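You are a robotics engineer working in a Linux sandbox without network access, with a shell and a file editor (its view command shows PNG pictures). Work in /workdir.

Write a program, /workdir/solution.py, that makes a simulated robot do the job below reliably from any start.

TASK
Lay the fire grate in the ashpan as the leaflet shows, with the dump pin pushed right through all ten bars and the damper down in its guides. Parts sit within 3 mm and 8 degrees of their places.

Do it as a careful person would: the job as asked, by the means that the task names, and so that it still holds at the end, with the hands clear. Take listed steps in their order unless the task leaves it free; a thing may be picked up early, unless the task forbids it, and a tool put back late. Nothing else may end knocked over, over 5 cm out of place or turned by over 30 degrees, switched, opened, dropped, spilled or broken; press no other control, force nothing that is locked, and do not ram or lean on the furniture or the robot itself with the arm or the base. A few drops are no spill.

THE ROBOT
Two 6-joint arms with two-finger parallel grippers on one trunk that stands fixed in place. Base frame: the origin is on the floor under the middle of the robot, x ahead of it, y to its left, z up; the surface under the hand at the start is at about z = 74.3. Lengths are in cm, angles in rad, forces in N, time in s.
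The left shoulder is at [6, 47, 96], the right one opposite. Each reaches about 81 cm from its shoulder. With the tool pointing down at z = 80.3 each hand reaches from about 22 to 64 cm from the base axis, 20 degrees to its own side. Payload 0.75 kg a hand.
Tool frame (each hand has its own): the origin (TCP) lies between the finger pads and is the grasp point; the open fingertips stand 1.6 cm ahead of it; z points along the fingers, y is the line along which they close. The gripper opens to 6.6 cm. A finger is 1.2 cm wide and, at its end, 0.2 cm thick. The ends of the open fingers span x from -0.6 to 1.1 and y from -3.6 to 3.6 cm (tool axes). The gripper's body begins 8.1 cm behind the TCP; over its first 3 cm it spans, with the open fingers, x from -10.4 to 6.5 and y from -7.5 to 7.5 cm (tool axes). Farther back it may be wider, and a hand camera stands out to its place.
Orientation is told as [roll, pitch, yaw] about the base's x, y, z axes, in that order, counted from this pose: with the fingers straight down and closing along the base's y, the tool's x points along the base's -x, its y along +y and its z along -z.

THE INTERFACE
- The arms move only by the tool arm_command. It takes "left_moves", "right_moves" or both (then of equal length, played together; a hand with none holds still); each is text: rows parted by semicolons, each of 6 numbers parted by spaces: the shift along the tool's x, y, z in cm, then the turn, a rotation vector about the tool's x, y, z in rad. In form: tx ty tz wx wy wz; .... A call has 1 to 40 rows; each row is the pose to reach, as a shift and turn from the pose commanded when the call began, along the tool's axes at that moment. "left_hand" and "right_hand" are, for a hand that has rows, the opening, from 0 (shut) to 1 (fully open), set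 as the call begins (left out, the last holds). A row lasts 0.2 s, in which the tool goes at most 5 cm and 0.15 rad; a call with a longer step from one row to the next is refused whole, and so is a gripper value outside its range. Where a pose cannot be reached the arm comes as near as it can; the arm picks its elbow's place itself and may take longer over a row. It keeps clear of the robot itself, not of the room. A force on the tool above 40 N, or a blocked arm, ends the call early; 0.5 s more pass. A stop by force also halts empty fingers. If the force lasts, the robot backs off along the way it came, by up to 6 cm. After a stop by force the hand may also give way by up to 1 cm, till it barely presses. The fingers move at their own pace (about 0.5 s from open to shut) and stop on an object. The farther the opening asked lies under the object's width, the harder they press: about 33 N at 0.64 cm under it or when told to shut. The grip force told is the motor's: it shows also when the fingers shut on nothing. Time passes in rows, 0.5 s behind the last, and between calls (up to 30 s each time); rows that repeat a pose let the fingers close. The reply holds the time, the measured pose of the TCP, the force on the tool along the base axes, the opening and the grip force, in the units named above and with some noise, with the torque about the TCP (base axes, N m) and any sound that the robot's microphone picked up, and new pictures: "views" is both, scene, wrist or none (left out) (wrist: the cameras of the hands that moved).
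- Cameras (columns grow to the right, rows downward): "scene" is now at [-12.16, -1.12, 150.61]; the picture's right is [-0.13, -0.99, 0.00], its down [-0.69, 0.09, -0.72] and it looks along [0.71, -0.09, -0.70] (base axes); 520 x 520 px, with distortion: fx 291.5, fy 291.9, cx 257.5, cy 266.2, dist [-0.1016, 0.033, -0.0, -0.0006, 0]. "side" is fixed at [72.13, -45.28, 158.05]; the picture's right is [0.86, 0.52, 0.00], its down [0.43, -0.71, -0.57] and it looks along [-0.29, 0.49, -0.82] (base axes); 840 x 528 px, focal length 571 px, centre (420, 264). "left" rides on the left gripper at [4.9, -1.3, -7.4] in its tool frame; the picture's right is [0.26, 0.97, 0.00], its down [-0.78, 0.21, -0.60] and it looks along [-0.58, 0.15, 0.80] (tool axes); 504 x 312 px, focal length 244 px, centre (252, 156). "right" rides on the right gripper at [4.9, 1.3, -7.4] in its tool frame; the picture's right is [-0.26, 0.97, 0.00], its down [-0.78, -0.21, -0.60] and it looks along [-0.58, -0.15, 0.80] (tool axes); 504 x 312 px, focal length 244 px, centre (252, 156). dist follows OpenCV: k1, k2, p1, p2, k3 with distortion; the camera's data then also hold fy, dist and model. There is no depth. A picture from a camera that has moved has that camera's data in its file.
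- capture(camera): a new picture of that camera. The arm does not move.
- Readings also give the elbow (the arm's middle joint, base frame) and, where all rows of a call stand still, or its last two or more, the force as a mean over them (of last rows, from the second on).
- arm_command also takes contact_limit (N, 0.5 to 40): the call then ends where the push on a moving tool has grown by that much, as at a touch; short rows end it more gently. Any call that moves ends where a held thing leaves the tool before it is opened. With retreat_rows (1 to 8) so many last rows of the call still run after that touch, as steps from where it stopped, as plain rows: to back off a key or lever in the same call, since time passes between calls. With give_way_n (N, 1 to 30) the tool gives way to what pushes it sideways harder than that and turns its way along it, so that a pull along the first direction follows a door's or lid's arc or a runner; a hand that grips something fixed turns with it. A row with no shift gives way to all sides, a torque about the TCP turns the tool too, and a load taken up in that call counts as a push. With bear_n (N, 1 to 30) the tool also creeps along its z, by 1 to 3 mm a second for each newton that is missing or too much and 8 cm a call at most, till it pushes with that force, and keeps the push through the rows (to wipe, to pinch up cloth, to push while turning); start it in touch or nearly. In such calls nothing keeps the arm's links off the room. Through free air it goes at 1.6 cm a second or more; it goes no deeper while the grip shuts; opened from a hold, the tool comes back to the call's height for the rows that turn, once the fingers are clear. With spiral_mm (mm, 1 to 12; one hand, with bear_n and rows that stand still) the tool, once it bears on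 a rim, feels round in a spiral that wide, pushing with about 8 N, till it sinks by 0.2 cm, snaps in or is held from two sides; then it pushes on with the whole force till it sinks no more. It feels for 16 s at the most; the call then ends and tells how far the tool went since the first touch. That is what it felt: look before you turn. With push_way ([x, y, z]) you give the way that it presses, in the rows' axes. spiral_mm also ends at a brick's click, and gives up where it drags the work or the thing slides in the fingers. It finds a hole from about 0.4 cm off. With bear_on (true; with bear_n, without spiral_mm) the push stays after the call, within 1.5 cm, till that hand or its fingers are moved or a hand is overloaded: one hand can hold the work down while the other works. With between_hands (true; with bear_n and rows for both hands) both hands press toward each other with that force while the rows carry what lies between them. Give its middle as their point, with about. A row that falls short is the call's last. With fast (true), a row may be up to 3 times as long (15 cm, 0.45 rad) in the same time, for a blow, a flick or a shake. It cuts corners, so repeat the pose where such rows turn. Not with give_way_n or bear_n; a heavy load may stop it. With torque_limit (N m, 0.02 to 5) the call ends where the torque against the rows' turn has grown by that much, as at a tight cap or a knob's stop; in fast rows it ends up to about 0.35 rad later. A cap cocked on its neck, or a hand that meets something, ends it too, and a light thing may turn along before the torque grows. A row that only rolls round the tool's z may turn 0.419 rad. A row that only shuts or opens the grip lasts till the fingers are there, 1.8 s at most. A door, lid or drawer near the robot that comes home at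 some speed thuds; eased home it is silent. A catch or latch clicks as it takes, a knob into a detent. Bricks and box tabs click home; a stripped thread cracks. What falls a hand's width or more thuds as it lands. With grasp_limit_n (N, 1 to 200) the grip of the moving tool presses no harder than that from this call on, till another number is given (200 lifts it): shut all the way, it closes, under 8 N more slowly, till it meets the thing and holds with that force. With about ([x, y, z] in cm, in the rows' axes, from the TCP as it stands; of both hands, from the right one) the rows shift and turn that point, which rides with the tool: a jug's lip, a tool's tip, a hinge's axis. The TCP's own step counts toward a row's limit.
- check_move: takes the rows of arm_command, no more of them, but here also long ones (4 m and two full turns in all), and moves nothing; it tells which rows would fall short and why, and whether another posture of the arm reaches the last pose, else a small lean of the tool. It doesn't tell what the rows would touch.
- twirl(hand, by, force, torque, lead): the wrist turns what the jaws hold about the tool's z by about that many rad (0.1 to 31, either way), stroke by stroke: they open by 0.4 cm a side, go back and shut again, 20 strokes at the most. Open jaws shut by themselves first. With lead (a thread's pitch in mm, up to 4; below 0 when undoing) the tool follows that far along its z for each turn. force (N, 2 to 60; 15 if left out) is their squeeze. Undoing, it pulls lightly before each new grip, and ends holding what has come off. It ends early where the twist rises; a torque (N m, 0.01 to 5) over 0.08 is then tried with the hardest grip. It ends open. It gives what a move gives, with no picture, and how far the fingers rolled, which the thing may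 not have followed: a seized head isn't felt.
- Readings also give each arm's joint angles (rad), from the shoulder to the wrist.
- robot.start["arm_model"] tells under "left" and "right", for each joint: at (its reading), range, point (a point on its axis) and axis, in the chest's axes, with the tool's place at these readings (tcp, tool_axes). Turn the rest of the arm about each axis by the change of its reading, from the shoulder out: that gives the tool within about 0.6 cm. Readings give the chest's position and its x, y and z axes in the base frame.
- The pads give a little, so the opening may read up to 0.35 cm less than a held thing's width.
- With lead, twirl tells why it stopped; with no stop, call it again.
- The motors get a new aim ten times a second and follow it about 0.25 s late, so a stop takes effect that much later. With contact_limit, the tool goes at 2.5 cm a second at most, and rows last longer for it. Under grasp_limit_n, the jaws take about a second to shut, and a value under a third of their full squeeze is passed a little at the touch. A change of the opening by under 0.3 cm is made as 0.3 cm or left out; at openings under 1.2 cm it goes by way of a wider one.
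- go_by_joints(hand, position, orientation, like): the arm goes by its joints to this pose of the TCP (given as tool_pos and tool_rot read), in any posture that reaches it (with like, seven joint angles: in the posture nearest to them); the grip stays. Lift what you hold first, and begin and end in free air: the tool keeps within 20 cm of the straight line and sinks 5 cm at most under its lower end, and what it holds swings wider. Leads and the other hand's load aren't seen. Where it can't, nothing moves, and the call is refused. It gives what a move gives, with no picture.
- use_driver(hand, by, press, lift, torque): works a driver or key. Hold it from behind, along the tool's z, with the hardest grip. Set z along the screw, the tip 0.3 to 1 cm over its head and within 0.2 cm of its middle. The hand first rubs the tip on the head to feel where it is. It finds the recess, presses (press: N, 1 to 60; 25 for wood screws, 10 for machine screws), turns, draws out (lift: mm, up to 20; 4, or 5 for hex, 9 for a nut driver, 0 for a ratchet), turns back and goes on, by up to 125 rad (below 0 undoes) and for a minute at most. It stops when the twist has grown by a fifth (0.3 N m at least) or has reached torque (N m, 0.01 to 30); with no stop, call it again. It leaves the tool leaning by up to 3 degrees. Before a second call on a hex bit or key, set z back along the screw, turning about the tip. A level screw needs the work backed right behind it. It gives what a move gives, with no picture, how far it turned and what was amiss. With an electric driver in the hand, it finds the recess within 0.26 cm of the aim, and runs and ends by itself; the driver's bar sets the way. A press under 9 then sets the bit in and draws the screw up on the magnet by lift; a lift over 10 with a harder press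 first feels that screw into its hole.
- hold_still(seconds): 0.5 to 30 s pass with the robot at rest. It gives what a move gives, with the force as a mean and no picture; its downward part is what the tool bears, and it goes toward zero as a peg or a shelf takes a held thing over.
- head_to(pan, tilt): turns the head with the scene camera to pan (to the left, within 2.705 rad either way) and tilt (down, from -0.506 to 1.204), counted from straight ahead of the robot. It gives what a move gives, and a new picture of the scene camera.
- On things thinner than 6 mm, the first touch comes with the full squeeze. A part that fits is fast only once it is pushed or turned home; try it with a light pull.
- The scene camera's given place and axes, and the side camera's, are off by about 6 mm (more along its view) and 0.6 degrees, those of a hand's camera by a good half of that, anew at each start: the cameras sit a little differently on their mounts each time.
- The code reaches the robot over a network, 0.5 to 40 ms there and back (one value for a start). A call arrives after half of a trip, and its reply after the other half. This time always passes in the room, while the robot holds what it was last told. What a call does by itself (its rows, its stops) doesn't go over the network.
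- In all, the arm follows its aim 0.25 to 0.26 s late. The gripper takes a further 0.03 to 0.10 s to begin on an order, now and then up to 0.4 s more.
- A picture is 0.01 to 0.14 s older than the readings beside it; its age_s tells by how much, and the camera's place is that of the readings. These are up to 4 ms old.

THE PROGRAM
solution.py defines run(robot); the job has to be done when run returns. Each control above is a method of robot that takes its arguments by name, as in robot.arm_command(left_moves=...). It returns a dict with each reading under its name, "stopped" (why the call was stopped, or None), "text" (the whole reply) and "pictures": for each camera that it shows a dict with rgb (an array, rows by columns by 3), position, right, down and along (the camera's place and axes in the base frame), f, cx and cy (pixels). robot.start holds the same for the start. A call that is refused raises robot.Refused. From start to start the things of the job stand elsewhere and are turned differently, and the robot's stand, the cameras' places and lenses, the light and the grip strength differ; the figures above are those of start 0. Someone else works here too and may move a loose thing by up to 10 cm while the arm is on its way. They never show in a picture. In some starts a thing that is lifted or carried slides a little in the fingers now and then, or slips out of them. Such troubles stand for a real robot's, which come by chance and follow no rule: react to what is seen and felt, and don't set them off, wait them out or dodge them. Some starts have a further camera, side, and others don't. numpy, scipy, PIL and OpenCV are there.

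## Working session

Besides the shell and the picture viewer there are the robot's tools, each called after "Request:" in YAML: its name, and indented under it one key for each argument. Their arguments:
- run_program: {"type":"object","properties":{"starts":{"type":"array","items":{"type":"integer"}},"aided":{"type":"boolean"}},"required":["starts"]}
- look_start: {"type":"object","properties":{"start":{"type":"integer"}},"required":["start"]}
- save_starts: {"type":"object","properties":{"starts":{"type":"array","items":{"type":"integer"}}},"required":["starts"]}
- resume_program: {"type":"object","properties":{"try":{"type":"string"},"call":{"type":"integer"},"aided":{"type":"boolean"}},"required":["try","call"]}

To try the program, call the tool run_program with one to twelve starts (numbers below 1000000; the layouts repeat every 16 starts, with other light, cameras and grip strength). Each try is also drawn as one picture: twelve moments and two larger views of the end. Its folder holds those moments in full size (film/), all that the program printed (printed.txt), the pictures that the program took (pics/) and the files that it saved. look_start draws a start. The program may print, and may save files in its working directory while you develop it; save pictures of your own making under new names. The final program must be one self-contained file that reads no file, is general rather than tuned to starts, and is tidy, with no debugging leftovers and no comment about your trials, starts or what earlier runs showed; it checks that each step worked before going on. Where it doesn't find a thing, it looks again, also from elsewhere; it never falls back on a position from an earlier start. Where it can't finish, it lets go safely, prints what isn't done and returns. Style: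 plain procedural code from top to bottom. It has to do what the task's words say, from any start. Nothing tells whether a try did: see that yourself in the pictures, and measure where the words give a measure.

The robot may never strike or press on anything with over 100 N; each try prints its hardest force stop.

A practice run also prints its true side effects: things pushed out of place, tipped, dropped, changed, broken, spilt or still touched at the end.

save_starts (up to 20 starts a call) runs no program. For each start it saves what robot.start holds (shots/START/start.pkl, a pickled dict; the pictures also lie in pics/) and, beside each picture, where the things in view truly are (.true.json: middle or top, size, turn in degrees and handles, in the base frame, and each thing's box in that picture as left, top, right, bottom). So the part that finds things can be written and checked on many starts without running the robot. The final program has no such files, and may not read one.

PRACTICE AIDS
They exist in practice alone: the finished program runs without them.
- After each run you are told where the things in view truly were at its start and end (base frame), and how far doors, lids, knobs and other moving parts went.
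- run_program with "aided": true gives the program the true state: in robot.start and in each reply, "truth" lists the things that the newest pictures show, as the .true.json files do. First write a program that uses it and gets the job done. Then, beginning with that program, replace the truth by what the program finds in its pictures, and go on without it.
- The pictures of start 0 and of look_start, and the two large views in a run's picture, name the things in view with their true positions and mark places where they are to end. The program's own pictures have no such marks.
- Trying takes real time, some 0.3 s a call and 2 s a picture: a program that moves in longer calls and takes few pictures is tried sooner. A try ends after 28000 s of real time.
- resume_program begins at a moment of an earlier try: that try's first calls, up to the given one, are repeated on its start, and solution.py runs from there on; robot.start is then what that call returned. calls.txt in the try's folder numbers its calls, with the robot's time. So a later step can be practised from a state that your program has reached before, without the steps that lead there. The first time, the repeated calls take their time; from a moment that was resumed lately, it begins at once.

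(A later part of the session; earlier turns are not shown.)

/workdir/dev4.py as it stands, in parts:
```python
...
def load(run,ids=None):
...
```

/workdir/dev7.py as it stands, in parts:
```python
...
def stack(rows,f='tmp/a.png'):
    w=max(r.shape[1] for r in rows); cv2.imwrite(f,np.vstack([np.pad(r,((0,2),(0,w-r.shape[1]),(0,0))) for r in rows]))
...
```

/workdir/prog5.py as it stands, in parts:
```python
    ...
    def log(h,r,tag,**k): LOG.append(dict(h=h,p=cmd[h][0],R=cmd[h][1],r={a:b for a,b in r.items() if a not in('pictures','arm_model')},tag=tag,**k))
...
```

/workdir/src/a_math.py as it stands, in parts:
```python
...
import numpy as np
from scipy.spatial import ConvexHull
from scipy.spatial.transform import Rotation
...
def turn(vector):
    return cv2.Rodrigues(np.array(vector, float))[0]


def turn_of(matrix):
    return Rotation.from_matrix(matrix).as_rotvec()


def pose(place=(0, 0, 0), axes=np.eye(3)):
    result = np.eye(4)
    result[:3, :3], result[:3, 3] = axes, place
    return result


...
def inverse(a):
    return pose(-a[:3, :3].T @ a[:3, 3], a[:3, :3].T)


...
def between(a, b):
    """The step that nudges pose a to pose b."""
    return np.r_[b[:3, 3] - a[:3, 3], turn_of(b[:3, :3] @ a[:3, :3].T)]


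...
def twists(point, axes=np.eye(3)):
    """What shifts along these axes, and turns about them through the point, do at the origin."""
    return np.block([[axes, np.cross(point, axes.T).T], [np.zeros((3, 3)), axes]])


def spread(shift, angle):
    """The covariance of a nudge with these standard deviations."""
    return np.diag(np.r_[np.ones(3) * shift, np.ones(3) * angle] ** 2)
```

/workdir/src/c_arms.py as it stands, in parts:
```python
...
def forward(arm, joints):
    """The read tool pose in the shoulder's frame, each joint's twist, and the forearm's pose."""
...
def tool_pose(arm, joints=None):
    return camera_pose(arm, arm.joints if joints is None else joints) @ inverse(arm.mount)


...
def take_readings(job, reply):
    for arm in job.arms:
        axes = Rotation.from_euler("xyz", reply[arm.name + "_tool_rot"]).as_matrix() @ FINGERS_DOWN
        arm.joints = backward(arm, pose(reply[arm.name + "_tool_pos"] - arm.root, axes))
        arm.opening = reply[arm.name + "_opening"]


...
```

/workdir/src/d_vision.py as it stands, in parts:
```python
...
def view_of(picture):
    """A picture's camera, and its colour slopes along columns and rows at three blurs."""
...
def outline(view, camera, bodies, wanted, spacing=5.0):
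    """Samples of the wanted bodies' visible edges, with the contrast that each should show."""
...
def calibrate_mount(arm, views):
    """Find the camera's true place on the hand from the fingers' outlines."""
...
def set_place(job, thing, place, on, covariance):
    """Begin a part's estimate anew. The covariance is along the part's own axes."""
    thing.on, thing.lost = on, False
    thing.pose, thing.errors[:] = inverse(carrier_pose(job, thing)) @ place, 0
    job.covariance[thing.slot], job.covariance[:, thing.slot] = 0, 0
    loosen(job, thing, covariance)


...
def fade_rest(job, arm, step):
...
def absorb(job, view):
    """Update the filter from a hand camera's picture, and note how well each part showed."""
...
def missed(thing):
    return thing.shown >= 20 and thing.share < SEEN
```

View /workdir/start0/pics/000_side.png

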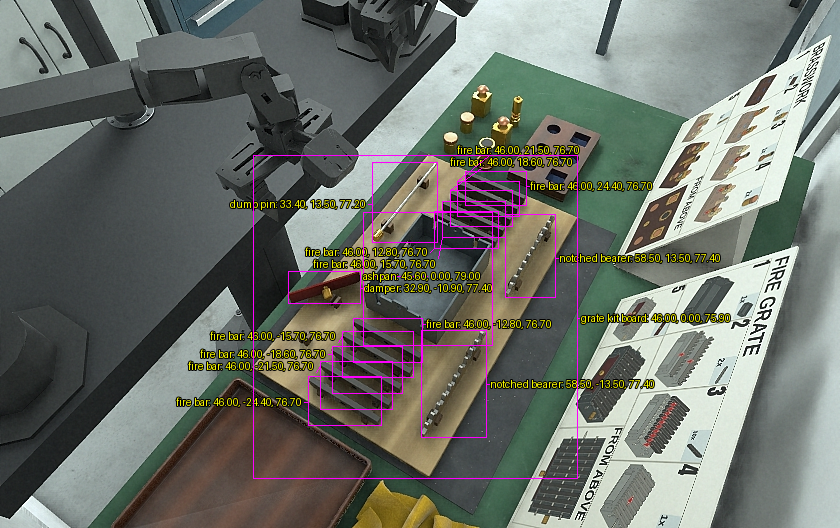

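```bash
cd /workdir && cat prog4.py prog3.py && cat dev4.py && cat mont2.py && ls runs runs/005_start4 runs/005_start4/* | head -80
```

```text
import pickle
LOG=[]
def run(robot):
    cmd={h:list(pose(robot.start,h)) for h in('left','right')}
    LOG.append(dict(r=robot.start))
    def move(h,p,R,views='none',hold=0,tag='',**kw):
        p=np.array(p,float)
        p0,Rc=cmd[h]; d=Rc.T@(p-p0); w=lg(Rc.T@R)
        n=max(1,int(np.ceil(max(np.linalg.norm(d)/3,np.linalg.norm(w)/0.12))))
        if max(ik(h,p0+(p-p0)*t,Rc@rv(w*t))[1] for t in np.linspace(0,1,10))>60.0: print('far',p); return
        rows=[np.r_[d,w]*(i+1)/n for i in range(n)]+[np.r_[d,w]]*hold
        r=robot.arm_command(**{h+'_moves':';'.join(' '.join('%.5f'%v for v in x) for x in rows)},views=views,**kw)
        cmd[h]=[p,R]
        LOG.append(dict(h=h,p=p,R=R,r=r,tag=tag))
        if r['stopped'] or [k for k in r if 'reach' in k]: print(len(LOG)-1,h,p,r['stopped'],[v for k,v in r.items() if 'reach' in k])
        return r
    def Rt(yaw,pitch=0,roll=0): return rv([0,0,yaw])@rpy([roll,-pitch,0])
    def cap(c): LOG.append(dict(h=c,r=robot.capture(camera=c),tag='cap'))
    move('left',[40,24,98],Rt(0)); move('right',[40,-10,92],Rt(0,0))
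    move('left',[40,14,99],Rt(-1.57,0.8))
    for o in (1.0,0.14):
        for yaw in (0,0.8,1.57,-0.8,-1.57):
            if yaw<0: move('right',[40,-10,92],Rt(0))
            move('right',[40,-10,92],Rt(yaw),'wrist',hold=3,right_hand=o); cap('left')
            if yaw in(0,1.57): cap('side')
        move('right',[40,-10,92],Rt(0))
    move('left',[40,4,92],Rt(-1.57,0.7))
    for yaw in (0,0.8,1.57):
        move('right',[40,-10,90],Rt(yaw),'wrist',hold=3); cap('left')
    move('right',[40,-10,90],Rt(0)); move('right',[40,-10,90],Rt(-1.57),'wrist'); cap('left')
    move('right',[40,-10,90],Rt(0)); move('left',[40,14,99],Rt(-1.57,0.8)); move('right',[40,-10,100],Rt(0))
    move('right',[40,-4,100],Rt(1.57,1.2),'wrist',right_hand=1.0); cap('left')
    move('right',[40,-4,100],Rt(1.57,1.2),'wrist',right_hand=0.14,hold=3); cap('left')
    pickle.dump(LOG,open('log.pkl','wb'))
import pickle
LOG=[]
def run(robot):
    cmd={h:list(pose(robot.start,h)) for h in('left','right')}
    LOG.append(dict(r=robot.start))
    pin=[t for t in robot.start['truth'] if t['name']=='dump pin'][0]['centre']; K=np.array([pin[0]+12.6,pin[1]-13.5,0])
    def move(h,p,R,views='none',hold=0,tag='',**kw):
        p=np.array(p,float)
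        p0,Rc=cmd[h]; d=Rc.T@(p-p0); w=lg(Rc.T@R)
        n=max(1,int(np.ceil(max(np.linalg.norm(d)/3,np.linalg.norm(w)/0.12))))
        if max(ik(h,p0+(p-p0)*t,Rc@rv(w*t))[1] for t in np.linspace(0,1,10))>60.0: return
        rows=[np.r_[d,w]*(i+1)/n for i in range(n)]+[np.r_[d,w]]*hold
        r=robot.arm_command(**{h+'_moves':';'.join(' '.join('%.5f'%v for v in x) for x in rows)},views=views,**kw)
        cmd[h]=[p,R]
        LOG.append(dict(h=h,p=p,R=R,r=r,tag=tag))
        if r['stopped'] or [k for k in r if 'reach' in k]: print(len(LOG)-1,h,p,r['stopped'],[v for k,v in r.items() if 'reach' in k])
        return r
    def Rt(yaw,pitch=0,roll=0): return rv([0,0,yaw])@rpy([roll,-pitch,0])
    move('left',[26,42,102],Rt(0)); move('right',[26,-42,102],Rt(0))
    LOG.append(dict(r=robot.head_to(pan=0,tilt=0.9),tag='scene'))
    for h,s in (('right',-1),('left',1)):
        for p,e in [((-18,24,100),(0,0)),((-14,14,96),(0,0)),((-20,11,90),(0,0)),((-15,22,88),(-1.3*s,0.0)),((-6,27,88),(-0.8*s,0)),((-8,20,87),(0,0.2)),((2,15,88),(0,0.4)),((-8,4,90),(0,0.4)),((0,16,90),(-1.5*s,0.2))]:
            move(h,K+[p[0],p[1]*s,p[2]],Rt(*e),'wrist')
        move(h,[26,42*s,102],Rt(0))
    if abs(K[1])<1 and LOG[0]['r']['left_tool_pos'][0]<27:
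        move('right',[32,-6,100],Rt(1.57,0.9),right_hand=0.3)
        for p,e in [([32,8,99],(-1.57,0.9)),([32,9,106],(-1.57,0.5)),([24,7,98],(-0.7,0.9)),([23,4,100],(-0.4,0.7))]: move('left',p,Rt(*e),'wrist',tag='fing')
        move('left',[32,9,99],Rt(-1.57,0.9))
        for e in [(0.8,0),(0.0,0),(-0.8,0),(0.8,0),(1.57,0.0)]:
            move('right',[32,-6,96],Rt(*e)); LOG.append(dict(h='left',r=robot.capture(camera='left'),tag='fing2'))
    pickle.dump(LOG,open('log.pkl','wb'))
# camera poses for all views, then bundle adjustment of the kit
from devfit import *
import pickle,kin,sys,time
np.set_printoptions(precision=3,suppress=True,linewidth=200)
def world(d,pan=np.eye(4),damper=True,B=None):
    B=B or {k:body(v) for k,v in shapes(d).items()}
    it=[(B['board'],np.eye(4)),(B['pan'],pan),(B['damper'],pose((d['dx'],-15,0 if damper else -50),turn([0,-.035,0]))),(B['pin'],pose((-12.6,2.6,1.7)))]
    it+=[(B['bearer'],pose((12.5,s*13.5,0))) for s in(-1,1)]+[(B['bar'],pose((0,s*(12.8+2.9*k),0))) for s in(-1,1) for k in range(5)]
    it.append((MATB,np.eye(4)))
    return it
KIND=['board','pan','damper','pin','bearer','bearer']+['bar']*10
MATB=body([box((-17.5,22),(-28,28),(-1.5,-1.21),'mat')])
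FBS={}
def fbody(o):
    o=round(o,1)
    if o not in FBS: FBS[o]=body(finger(1,o)+finger(-1,o))
    return FBS[o]
def look(v,W,Tc=None,use=None,step=5.):
    cam=v['cam']; Ti=inverse(v['T'] if Tc is None else Tc); items=[(b,Ti@T) for b,T in W]+[(fbody(v['o']),inverse(v['M']))]
    S=samples(cam,items,use or range(len(W)-1),Ti[:3,2],step)
    S['Pc']=np.einsum('ijk,ik->ij',np.array([T[:3,:3] for b,T in items])[S['k']],S['P'])+np.array([T[:3,3] for b,T in items])[S['k']]
    return S
def fitcam(v,W,coarse=True,use=None):
    cam=v['cam']; Tc=v['T']; v['good']=v['n']=0
    if len(look(v,W,Tc,use)['k'])<80: return
    if coarse:
        for sc in (1,0.3):
            S=look(v,W,Tc,use); J=-jac(cam,S['Pc'],np.zeros(3),Tc[:3,:3].T)
            st,top=search(cam,S,J,np.diag([.6]*3+[.035]*3)**2*sc**2); Tc=nudged(Tc,st)
    for reach in (4,3,2,2):
        S=look(v,W,Tc,use); J=np.einsum('ij,ijk->ik',S['n'],-jac(cam,S['Pc'],np.zeros(3),Tc[:3,:3].T))
        off,w=measure(cam,S['uv'],S['n'],S['d'],reach); st=np.zeros(6)
        for _ in range(5):
            ww=w/(1+((off-J@st)/(reach/4))**2); H=J.T@(J*ww[:,None])+np.diag([1]*3+[300]*3); st=np.linalg.solve(H,J.T@(ww*off))
        Tc=nudged(Tc,st)
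    v['T']=Tc; v['good']=np.mean((w>0)&(abs(off-J@st)<1)); v['n']=len(w); v['H']=H
def mountfit(views):
    M=views[0]['M']; M0=M
    for reach in (20,20,12,6,3,3):
        H=np.diag(1/np.array([.35]*3+[.006]*3)**2); g=H@between(M,M0)
        for v in views:
            cam=v['cam']; T=inverse(M); B=fbody(v['o']); E=B['edges']; A,Bb=apply(T,E[:,0]),apply(T,E[:,1])
            dots=np.einsum('ijk,ik->ij',E[:,2:]@T[:3,:3].T,A); e=np.nonzero((dots.prod(1)<0)&(np.maximum(E[:,0,2],E[:,1,2])>1))[0]
            t=np.tile(np.linspace(.02,.98,25),len(e)); e=np.repeat(e,25); P=E[e,0]+(E[e,1]-E[e,0])*t[:,None]; Pc=apply(T,P); uv=project(cam,Pc)
            n=unit(project(cam,Bb[e])-project(cam,A[e]))@[[0,1],[-1,0.]]
            who=cast(cam,[(B,T)],np.vstack([uv-n*1.5,uv+n*1.5]))[1].reshape(2,-1)
            ok=(who[0]!=who[1])&((uv>3)&(uv<np.array(cam['size'])-4)).all(1)&(P[:,2]>-3); n=(n*np.where(who[0]>=0,1,-1)[:,None])[ok]
            off,w=measure(cam,uv[ok],n,np.ones((len(n),3))/3**.5,reach); J=-np.einsum('ij,ijk->ik',n,jac(cam,Pc[ok],np.zeros(3),M[:3,:3].T))
            ww=w/(1+(off/(reach/3))**2)*.05; H=H+J.T@(J*ww[:,None]); g=g+J.T@(ww*off)
        M=nudged(M,np.linalg.solve(H,g))
    return M
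BOARD={0:(46,0),1:(46,0),2:(46,-5),3:(51,-5),4:(56,5),5:(46,0),6:(46,-5),7:(46,5),8:(46,-5),9:(46,0),10:(46,-5),11:(51,-5),12:(46,5),13:(46,0),14:(46,0),15:(46,5)}
def load(run,ids=None):
    L=pickle.load(open(f'runs/{run}/log.pkl','rb')); s=int(run.split('start')[1])%16; K=pose((*BOARD[s],75.5)); V=[]
    for i,e in enumerate(L):
        h=e.get('h'); r=e['r']
        if h not in('left','right') or h not in r.get('pictures',{}) or h+'_tool_pos' not in r or (ids is not None and i not in ids): continue
        pic=r['pictures'][h]; Tt=pose(*kin.pose(r,h)); cam=camera(pic)
        V.append(dict(run=run,i=i,h=h,cam=cam,o=r[h+'_opening'],M=inverse(Tt)@cam['pose'],T=inverse(K)@cam['pose'],K=K,Tt=Tt,damper=s in(8,10,13,14),cmd=pose(e['p'],e['R']),tag=e.get('tag')))
    for h in('left','right'):
        U=[v for v in V if v['h']==h]
        if U:
            M=mountfit([v for v in U if v['o']>6][:12:2])
            for v in U: v['M']=M
    return V
if __name__=='__main__':
    d=dict(D); V=load('003_start13')+load('004_start13',range(2,76))+load('005_start29')+load('005_start0')+load('005_start7')
    W={True:world(d),False:world(d,damper=False)}
    for v in V:
        v['moved']=v['run']=='004_start13' and v['i']>14
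        fitcam(v,W[v['damper']],use=[0]+list(range(2,16)) if v['moved'] else None)
    print([(v['run'][2],v['i'],round(v['good'],2),v['n']) for v in V])
    pickle.dump(V,open('tmp/views.pkl','wb'))
import sys,cv2,numpy as np,pickle
# mont2.py out scale cols run:idx ...
out,s,cols=sys.argv[1],float(sys.argv[2]),int(sys.argv[3]); T=[]; C={}
for a in sys.argv[4:]:
    d,i=a.split(':')
    if d not in C: C[d]=pickle.load(open(f'runs/{d}/log.pkl','rb'))
    P=C[d][int(i)]['r']['pictures']; im=list(P.values())[0]['rgb'][...,::-1]
    im=im[::-1,::-1] if im.shape[:2]==(312,504) else im[150:462,8:512]
    im=(255*(im/255.)**0.8).astype(np.uint8)
    im=cv2.resize(im,None,fx=s,fy=s,interpolation=cv2.INTER_CUBIC); cv2.putText(im,a,(5,16),0,0.5,(0,255,255),1); T.append(im)
while len(T)%cols: T.append(T[0]*0)
cv2.imwrite(out,np.vstack([np.hstack(T[i:i+cols]) for i in range(0,len(T),cols)]))
runs/005_start4/calls.txt
runs/005_start4/film.png
runs/005_start4/log.pkl
runs/005_start4/printed.txt
runs/005_start4/solution.py

runs:
003_start13
004_start13
005_start0
005_start1
005_start11
005_start14
005_start2
005_start29
005_start3
005_start4
005_start6
005_start7
005_start8
005_start9
006_start13
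007_start10
007_start13
007_start5

runs/005_start4:
calls.txt
film
film.png
log.pkl
pics
printed.txt
solution.py

runs/005_start4/film:
00_0s.png
01_5s.png
02_5s.png
03_6s.png
04_14s.png
05_22s.png
06_22s.png
07_29s.png
08_35s.png
09_42s.png
10_42s.png
11_42s.png

runs/005_start4/pics:
000_left.json
000_left.png
000_right.json
000_right.png
000_scene.json
000_scene.png
000_side.json
000_side.png
004_scene.json
004_scene.png
005_right.json
005_right.png
006_right.json
006_right.png
007_right.json
007_right.png
008_right.json
008_right.png
010_right.json
010_right.png
011_right.json
011_right.png
012_right.json
012_right.png
015_left.json
015_left.png
016_left.json
016_left.png
017_left.json
017_left.png
```

```bash
cd /workdir && python -c "
import pickle
L=pickle.load(open('runs/005_start3/log.pkl','rb'))
for i,e in enumerate(L): print(i,e.get('h'),e.get('p'),list(e['r'].get('pictures',{})))
print(L[0]['r'].keys())
print({k:v for k,v in L[3]['r']['pictures']['scene'].items() if k!='rgb'})
print(L[0]['r']['truth'][:3])
"; python mont2.py tmp/m.png 1.0 3 005_start3:3 005_start3:{4,5,6,7,8,9,10,11,12} 005_start3:{17,18}
```

```text
0 None None ['scene', 'right', 'left', 'side']
1 left [ 26.  42. 102.] []
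2 right [ 26. -42. 102.] []
3 None None ['scene']
4 right [ 33. -29. 100.] ['right']
5 right [ 37. -19.  96.] ['right']
6 right [ 31. -16.  90.] ['right']
7 right [ 36. -27.  88.] ['right']
8 right [ 45. -32.  88.] ['right']
9 right [ 43. -25.  87.] ['right']
10 right [ 53. -20.  88.] ['right']
11 right [43. -9. 90.] ['right']
12 right [ 51. -21.  90.] ['right']
13 right [ 26. -42. 102.] []
14 left [ 33.  19. 100.] ['left']
15 left [37.  9. 96.] ['left']
16 left [31.  6. 90.] ['left']
17 left [36. 17. 88.] ['left']
18 left [45. 22. 88.] ['left']
19 left [43. 15. 87.] ['left']
20 left [53. 10. 88.] ['left']
21 left [43. -1. 90.] ['left']
22 left [51. 11. 90.] ['left']
23 left [ 26.  42. 102.] []
dict_keys(['stopped', 'text', 't', 'left_tool_pos', 'left_tool_rot', 'left_wrist_force', 'left_ft_torque', 'left_opening', 'left_finger_force', 'left_joint angles', 'left_elbow', 'right_tool_pos', 'right_tool_rot', 'right_wrist_force', 'right_ft_torque', 'right_opening', 'right_finger_force', 'right_joint angles', 'right_elbow', 'chest position', 'chest axes', 'head pan, tilt', 'truth', 'pictures', 'arm_model'])
{'position': array([-1.2800e+01,  1.0000e-02,  1.4954e+02]), 'right': array([ 0.0016, -1.    ,  0.    ]), 'down': array([-0.7845, -0.0012, -0.6202]), 'along': array([ 0.6202,  0.001 , -0.7845]), 'f': 248.8, 'cx': 257.5, 'cy': 266.2, 'fy': 249.2, 'dist': array([-0.1016,  0.033 , -0.    , -0.0006,  0.    ]), 'model': 'radial', 'age_s': 0.048}
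[{'name': 'notched bearer', 'centre': [63.5, 8.5, 77.4], 'size': [19.0, 0.6, 3.8], 'yaw': -90.0, 'tilt': 0, 'foot_top_z': [75.5, 79.3]}, {'name': 'notched bearer', 'centre': [63.5, -18.5, 77.4], 'size': [19.0, 0.6, 3.8], 'yaw': -90.0, 'tilt': 0, 'foot_top_z': [75.5, 79.3]}, {'name': 'fire bar', 'centre': [51.0, 7.8, 76.7], 'size': [0.9, 12.4, 2.4], 'yaw': -90.0, 'tilt': 0, 'foot_top_z': [75.5, 77.9]}]
```

View /workdir/tmp/m.png

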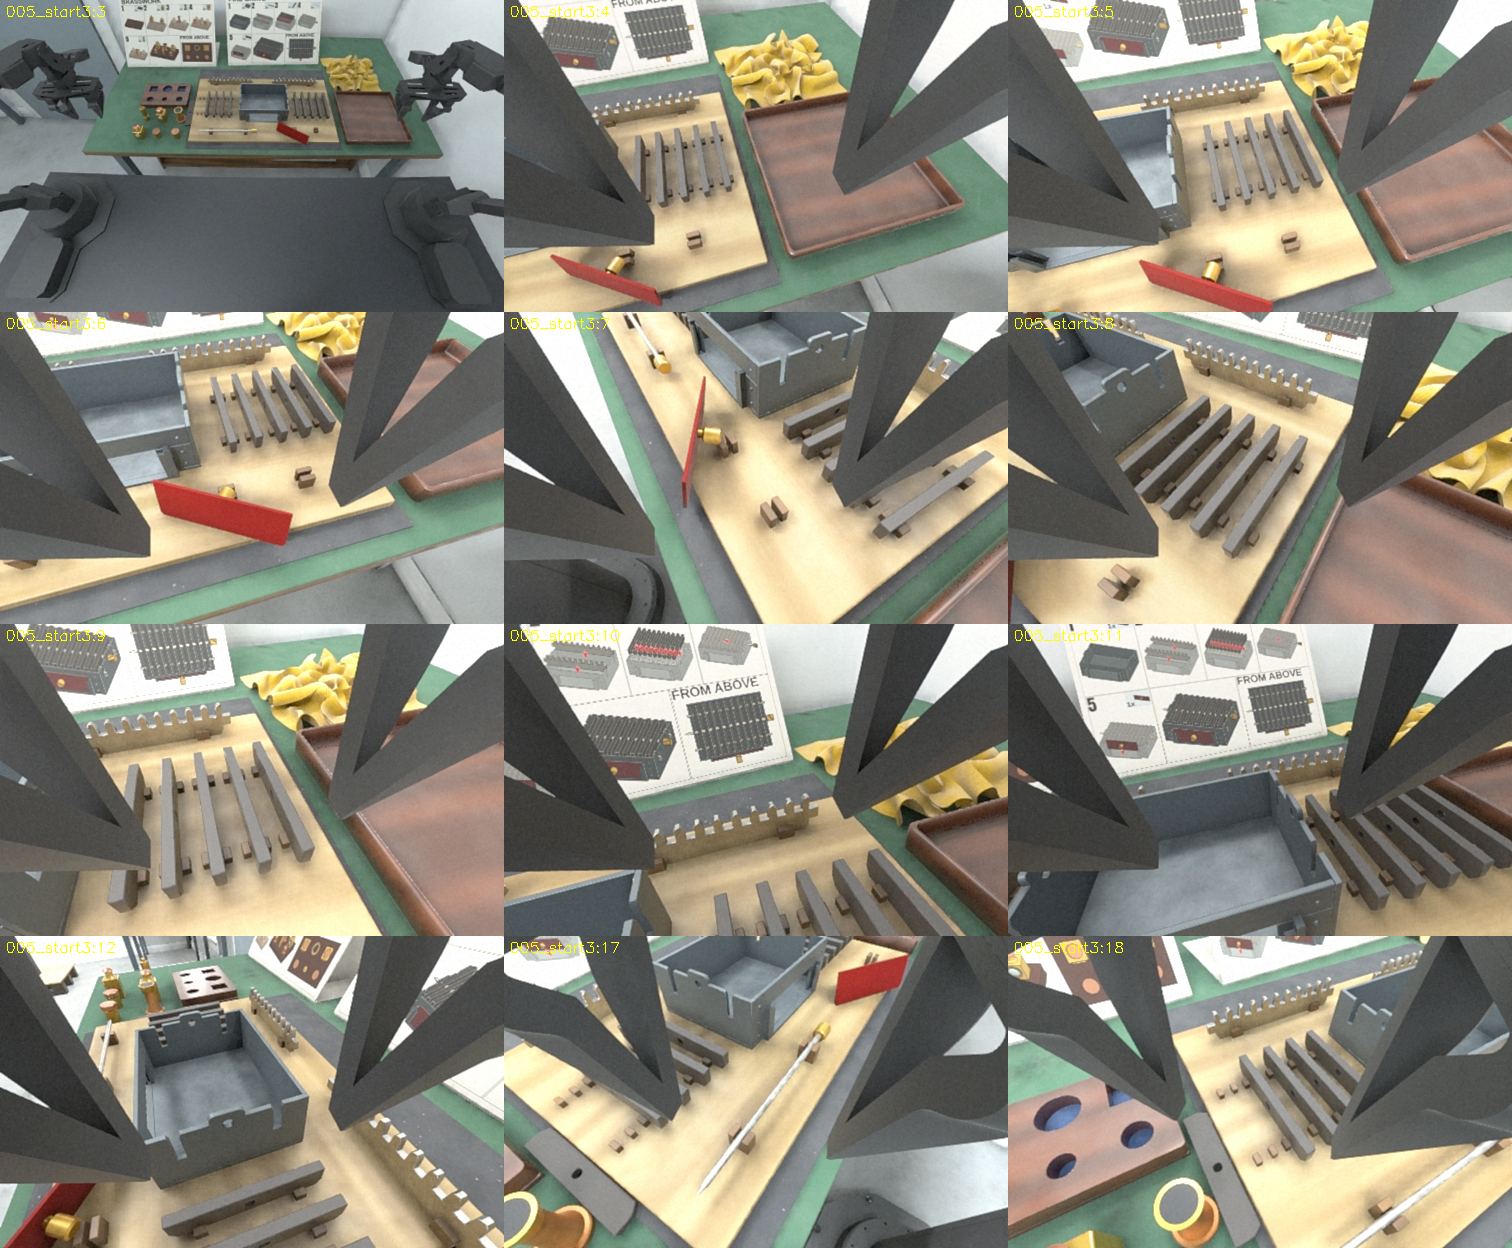

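```bash
cd /workdir && cat > src/e_setup.py <<'EOF'
# ---------------------------------------------------------------- setting up

# Where the board's holders would keep each kind of part. The cameras check every one.
HOLDERS = dict(pan=[pose()], bearer=[pose((12.5, y, 1.9)) for y in (-13.5, 13.5)],
               bar=[pose((0, y, 1.2)) for y in BAR_HOLDERS], pin=[pose((-12.6, 13.5, 1.7))],
               damper=[pose((-11.55, -15, 2.2), turn(-0.035 * Y))])
BOARD_TOP = 75.5


def new_job(robot):
    job = Record(robot=robot, arms=[], things=[], dice=np.random.default_rng(0),
                 errors=np.zeros(138), covariance=np.zeros((138, 138)))
    for number, (name, side) in enumerate((("right", 1), ("left", -1))):
        model, slot = robot.start["arm_model"][name], slice(24 * number, 24 * number + 24)
        root = np.array(robot.start["chest position"]) + model["point"][1]
        job.arms.append(Record(name=name, side=side, root=root, slot=slot, errors=job.errors[slot],
                               shoulder=pose(root - (46, 0, BOARD_TOP)),
                               limits=np.array(model["range"], float)[JOINTS], holds=None))
        job.covariance[slot, slot] = block_diag(
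            np.diag([0.012, 0.008, 0.008, 0.035, 0.025, 0.06]) ** 2, spread(1.0, 0.01),
            spread(0.15, 0.005), REST_SPREAD)
    take_readings(job, robot.start)
    for arm in job.arms:
        told = view_of(robot.start["pictures"][arm.name]).told
        arm.mount = inverse(pose(arm.root) @ forward(arm, arm.joints)[0]) @ told
    for kind, places in HOLDERS.items():
        for place in places:
            first = 48 + 6 * len(job.things)
            thing = Record(name=f"{kind} {len(job.things)}", kind=kind, shape=SHAPES[kind],
                           slot=slice(first, first + 6), errors=job.errors[first:first + 6],
                           seat=None, shown=0, share=0)
            job.things.append(thing)
            set_place(job, thing, place, None, spread(0.06, 0.006))
    job.pan = job.things[0]
    return job


def find_board(picture):
    """The board's pose in the base frame: where the most bare wood fills its outline."""
    xs, ys = np.arange(10, 100, 0.5), np.arange(-60, 60, 0.5)
    points = np.stack([*np.meshgrid(xs, ys, indexing="ij"), np.full((len(xs), len(ys)), BOARD_TOP)], 2)
    axes = np.array([picture["right"], picture["down"], picture["along"]])
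    lens = np.array([[picture["f"], 0, picture["cx"] - 0.5],
                     [0, picture.get("fy", picture["f"]), picture["cy"] - 0.5], [0, 0, 1]])
    pixels = cv2.projectPoints((points.reshape(-1, 3) - picture["position"]) @ axes.T, 0 * X, 0 * X,
                               lens, np.array(picture.get("dist", np.zeros(5)), float))[0]
    plan = cv2.remap(picture["rgb"], pixels.reshape(len(xs), len(ys), 2).astype(np.float32), None,
                     cv2.INTER_LINEAR).astype(np.float32) + 8
    red, green, blue = plan.transpose(2, 0, 1)
    wood = np.float32((red > 1.15 * blue) & (red < 2.2 * blue) & (green > 0.76 * red)
                      & (green < 1.02 * red) & (red > 70))
    best = (0, None)
    grid = np.stack(np.meshgrid(*[np.arange(-38, 38.1, 0.5)] * 2, indexing="ij"), 2)
    for yaw in np.arange(-0.6, 0.61, 0.02):
        outside = (np.abs(grid @ turn(Z * yaw)[:2, :2]) - (16, 27)).max(2)
        rim = np.float32(np.clip(-outside, -0.5, 0.5) * (np.abs(outside) < 3))
        score = cv2.filter2D(wood, -1, rim / rim.clip(0).sum(), borderType=cv2.BORDER_CONSTANT)
        row, column = np.unravel_index(score.argmax(), score.shape)
        if score.max() > best[0]:
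            best = score.max(), pose((xs[row], ys[column], BOARD_TOP), turn(Z * yaw))
    return best[1] if best[0] > 0.35 else None
EOF
sed -i 's/^from scipy.spatial import ConvexHull/from scipy.linalg import block_diag\nfrom scipy.spatial import ConvexHull/' src/a_math.py
cat > lib.py <<'EOF'
# dev: load the sources as one namespace
import glob,pickle,sys,time
_src=''.join(open(f).read() for f in sorted(glob.glob('/workdir/src/*.py')))
open('/workdir/tmp/all.py','w').write(_src)
exec(compile(_src,'/workdir/tmp/all.py','exec'))
np.set_printoptions(precision=3,suppress=True,linewidth=200)
BOARD={0:(46,0),1:(46,0),2:(46,-5),3:(51,-5),4:(56,5),5:(46,0),6:(46,-5),7:(46,5),8:(46,-5),9:(46,0),10:(46,-5),11:(51,-5),12:(46,5),13:(46,0),14:(46,0),15:(46,5)}
def overlay(view,scale=2):
    im=cv2.resize(view.rgb[...,::-1],None,fx=scale,fy=scale,interpolation=cv2.INTER_CUBIC)
    if hasattr(view,'marks'):
        for p,m in zip(view.marks.pixels,view.met):
            cv2.circle(im,tuple(int(round(v)) for v in ((p+0.5)*scale-0.5)*4),5,(0,255,0) if m else (0,0,255),-1,cv2.LINE_AA,2)
    return np.ascontiguousarray(im[::-1,::-1])
def sheet(ims,path,cols=2):
    ims=list(ims)
    while len(ims)%cols: ims.append(ims[0]*0)
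    cv2.imwrite(path,np.vstack([np.hstack(ims[i:i+cols]) for i in range(0,len(ims),cols)]))
EOF
cat > t1.py <<'EOF'
from lib import *
for s in (29,2,4,3,9,11,7,6,1,8,14,0):
    L=pickle.load(open(f'runs/005_start{s}/log.pkl','rb'))
    t=time.time(); b=find_board(L[3]['r']['pictures']['scene'])
    print(s,BOARD[s%16],None if b is None else (b[:2,3],turn_of(b[:3,:3])[2].round(3)),round(time.time()-t,2))
print(L[0]['r']['arm_model']['left'])
for s in range(32):
    r=pickle.load(open(f'shots/{s}/start.pkl','rb')); b=find_board(r['pictures']['scene'])
    print(s,BOARD[s%16],None if b is None else (b[:2,3]-BOARD[s%16],turn_of(b[:3,:3])[2].round(3)))
EOF
python t1.py
```

```text
29 (46, 0) (array([46. ,  0.5]), np.float64(0.0)) 0.24
2 (46, -5) (array([47., -6.]), np.float64(0.0)) 0.23
4 (56, 5) (array([57.5,  5. ]), np.float64(0.0)) 0.23
3 (51, -5) (array([50., -5.]), np.float64(-0.02)) 0.23
9 (46, 0) (array([45.,  0.]), np.float64(0.0)) 0.23
11 (51, -5) (array([49.5, -4. ]), np.float64(0.0)) 0.23
7 (46, 5) (array([45.5,  5.5]), np.float64(0.0)) 0.24
6 (46, -5) (array([45.5, -4. ]), np.float64(0.0)) 0.23
1 (46, 0) (array([44.5, -0.5]), np.float64(0.0)) 0.23
8 (46, -5) (array([45.5, -5. ]), np.float64(0.02)) 0.23
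14 (46, 0) (array([44.5,  0.5]), np.float64(0.0)) 0.23
0 (46, 0) (array([46.5,  0.5]), np.float64(0.0)) 0.23
{'at': [0.88174, 0.16371, 0.00017, 1.3446, 0.00017, 1.64724, 0.87965], 'range': [[-3.05433, 3.05433], [-1.81514, 1.22173], [0.0, 0.0], [0.03491, 3.10669], [-3.05433, 3.05433], [-1.8326, 2.19911], [-3.05433, 3.05433]], 'point': [[6.0, 47.0, -4.8], [6.0, 47.0, 0.0], [6.0, 47.0, 0.0], [12.84, 38.69, 28.63], [25.54, 23.29, 29.88], [31.88, 15.58, 30.5], [31.79, 15.69, 20.03]], 'axis': [[0.0, 0.0, -1.0], [0.7718, 0.6359, 0.0], [0.0, 0.0, 0.0], [0.7718, 0.6359, 0.0], [-0.6346, 0.7703, -0.0624], [0.7718, 0.6358, -0.0002], [0.0091, -0.0107, 0.9999]], 'slides': [False, False, False, False, False, False, False], 'tcp': [31.71, 15.8, 10.53], 'tool_axes': [[-1.0, 0.0013, 0.0083], [0.0014, 0.9999, 0.0107], [-0.0083, 0.0107, -0.9999]]}
0 (46, 0) (array([0. , 0.5]), np.float64(0.0))
1 (46, 0) (array([-1.5,  0. ]), np.float64(0.0))
2 (46, -5) (array([ 1., -1.]), np.float64(-0.02))
3 (51, -5) (array([-1.5,  0.5]), np.float64(-0.02))
4 (56, 5) (array([1., 0.]), np.float64(0.0))
5 (46, 0) (array([-1.5,  0.5]), np.float64(0.0))
6 (46, -5) (array([-0.5,  1. ]), np.float64(0.0))
7 (46, 5) (array([-1. ,  0.5]), np.float64(0.0))
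8 (46, -5) (array([-0.5,  0.5]), np.float64(0.0))
9 (46, 0) (array([-1.,  0.]), np.float64(0.0))
10 (46, -5) (array([ 0.5, -0.5]), np.float64(0.0))
11 (51, -5) (array([-1.5,  1. ]), np.float64(0.0))
12 (46, 5) (array([0.5, 0. ]), np.float64(0.0))
13 (46, 0) (array([0., 0.]), np.float64(0.0))
14 (46, 0) (array([-1.5,  0.5]), np.float64(0.0))
15 (46, 5) (array([-0.5,  1.5]), np.float64(0.0))
16 (46, 0) (array([-0.5,  0. ]), np.float64(0.0))
17 (46, 0) (array([-2. ,  0.5]), np.float64(0.0))
18 (46, -5) (array([0.5, 0.5]), np.float64(0.04))
19 (51, -5) (array([-0.5,  2. ]), np.float64(0.0))
20 (56, 5) (array([-0.5,  0. ]), np.float64(0.0))
21 (46, 0) (array([ 0. , -0.5]), np.float64(0.0))
22 (46, -5) (array([-0.5, -1. ]), np.float64(0.0))
23 (46, 5) (array([-1.5,  1.5]), np.float64(0.0))
24 (46, -5) (array([-0.5,  0. ]), np.float64(0.0))
25 (46, 0) (array([1., 0.]), np.float64(0.02))
26 (46, -5) (array([0.5, 0. ]), np.float64(0.02))
27 (51, -5) (array([-0.5,  0.5]), np.float64(0.0))
28 (46, 5) (array([ 1. , -1.5]), np.float64(-0.02))
29 (46, 0) (array([-0.5,  0.5]), np.float64(-0.02))
30 (46, 0) (array([0.5, 0. ]), np.float64(0.0))
31 (46, 5) (array([-1.5, -1. ]), np.float64(0.0))
```

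```bash
cd /workdir && python - <<'EOF'
import re
s=open('src/e_setup.py').read()
s=s.replace("""np.diag([0.012, 0.008, 0.008, 0.035, 0.025, 0.06]) ** 2, spread(1.0, 0.01),""","""np.diag([0.012, 0.008, 0.008, 0.035, 0.025, 0.06]) ** 2, spread(0.5, 0.005),""")
s+='''

def place_kit(job, board):
    """Tell the arms' places in the kit's frame. What is wrong in the board's pose moves both."""
    moves = np.zeros((len(job.errors), 6))
    for arm in job.arms:
        arm.shoulder = inverse(board) @ pose(arm.root)
        moves[arm.slot][SHOULDER] = twists(-arm.shoulder[:3, 3])
    job.covariance += moves @ np.diag([1.2, 1.0, 0.3, 0.002, 0.002, 0.015]) ** 2 @ moves.T
    job.board = board
'''
open('src/e_setup.py','w').write(s)
EOF
cat > t2.py <<'EOF'
from lib import *
def survey(s,ids=(4,5,7,8,12,14,15,17,18,22),show=None,verbose=True):
    L=pickle.load(open(f'runs/005_start{s}/log.pkl','rb'))
    job=new_job(Record(start=L[0]['r']))
    place_kit(job,find_board(L[3]['r']['pictures']['scene']))
    ims=[]; V=[]
    for arm in job.arms:
        views=[]
        for i in ids:
            if i>=len(L) or L[i].get('h')!=arm.name or not L[i]['r'].get('pictures'): continue
            v=view_of(L[i]['r']['pictures'][arm.name]); v.reply=L[i]['r']; v.opening=v.reply[arm.name+'_opening']; v.arm=arm; v.i=i; views.append(v)
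        t=time.time(); m0=arm.mount; calibrate_mount(arm,views)
        if verbose: print(arm.name,'mount',between(m0,arm.mount),round(time.time()-t,2))
        for v in views:
            b=tool_pose(arm); take_readings(job,v.reply); fade_rest(job,arm,between(b,tool_pose(arm))); v.joints=arm.joints
            t=time.time(); b=tool_pose(arm); absorb(job,v)
            if verbose: print(v.i,v.taken,len(v.met),round(v.met.mean(),2),between(b,tool_pose(arm)),' '.join('%s%d'%('!' if missed(x) else '',x.share*100) if x.shown>=20 else '-' for x in job.things),round(time.time()-t,2))
            ims.append(overlay(v,1.5)); V.append(v)
    if show: sheet(ims,show,2)
    if verbose:
        for a in job.arms: print(a.errors[:18])
    return job,V,L
if __name__=='__main__':
    for s in sys.argv[1:]:
        print('start',s); job,V,L=survey(int(s),show='tmp/m.png')
        print(np.array([t.errors for t in job.things]))
EOF
python t2.py 29
```

```text
start 29
right mount [-0.037 -0.009 -0.493  0.002 -0.004  0.   ] 0.08
4 True 523 0.83 [-0.265  0.664  0.076  0.017  0.008  0.005] 96 98 - - 79 - 60 67 - - - - - - 72 0.19
5 True 795 0.89 [ 0.081 -0.109  0.082  0.001  0.003  0.   ] 88 92 - 69 75 85 81 97 - - - - - - 84 0.2
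7 True 728 0.88 [ 0.076  0.02  -0.035  0.004  0.003 -0.002] 92 - - 66 - - 93 75 - - - - - 91 82 0.23
8 True 909 0.82 [-0.118 -0.072  0.023 -0.001 -0.     0.002] 92 84 83 68 78 77 74 77 - - - - - - 85 0.28
12 True 884 0.85 [ 0.045 -0.022 -0.023  0.001  0.    -0.002] 90 86 63 75 65 - - - - - 100 100 - - 87 0.21
left mount [ 0.121 -0.247 -0.267  0.001 -0.002 -0.002] 0.07
14 True 579 0.92 [-0.554 -0.408  0.109 -0.022 -0.024 -0.049] 96 - 100 - - - - - - 86 - 67 89 100 - 0.25
15 True 838 0.9 [-0.008  0.175 -0.128 -0.004 -0.001 -0.001] 90 - 94 - - - - - 77 85 90 84 100 98 - 0.2
17 True 790 0.9 [ 0.012  0.033 -0.033  0.002  0.001  0.   ] 94 - - - - - - - 72 - - 92 94 97 78 0.23
18 True 897 0.85 [-0.088  0.001  0.032  0.     0.001 -0.003] 91 85 82 - - - - - 87 81 80 76 94 81 - 0.29
22 True 924 0.91 [ 0.101  0.034 -0.045  0.    -0.001  0.004] 90 82 91 - - 100 100 - 98 98 - - - 58 - 0.21
[-0.009 -0.001  0.001  0.022 -0.003 -0.02  -0.209  0.583  0.054  0.001 -0.    -0.002  0.072 -0.067 -0.02  -0.    -0.003  0.   ]
[ 0.001 -0.001  0.002 -0.001 -0.033 -0.055 -0.641  0.479  0.02  -0.    -0.001 -0.     0.107  0.04  -0.014  0.002 -0.001 -0.   ]
[[-0.    -0.004  0.027  0.001 -0.001  0.   ]
 [ 0.017 -0.015 -0.007 -0.001  0.     0.001]
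 [ 0.009  0.007  0.023 -0.    -0.001 -0.001]
 [ 0.002 -0.    -0.017  0.     0.    -0.   ]
 [-0.    -0.007 -0.004 -0.001  0.001 -0.   ]
 [ 0.    -0.013 -0.006  0.     0.    -0.001]
 [ 0.011 -0.011 -0.007 -0.001  0.001 -0.001]
 [ 0.013 -0.011 -0.018 -0.001  0.001 -0.001]
 [-0.007  0.011 -0.008  0.001  0.    -0.001]
 [-0.004 -0.001 -0.006  0.001  0.     0.   ]
 [-0.004  0.013  0.001 -0.     0.001  0.001]
 [-0.004  0.012 -0.004  0.002  0.001  0.001]
 [-0.006  0.005 -0.013  0.001  0.001  0.001]
 [ 0.021  0.02   0.044 -0.001 -0.    -0.   ]
 [-0.046 -0.003  0.02  -0.001 -0.004 -0.   ]]
```

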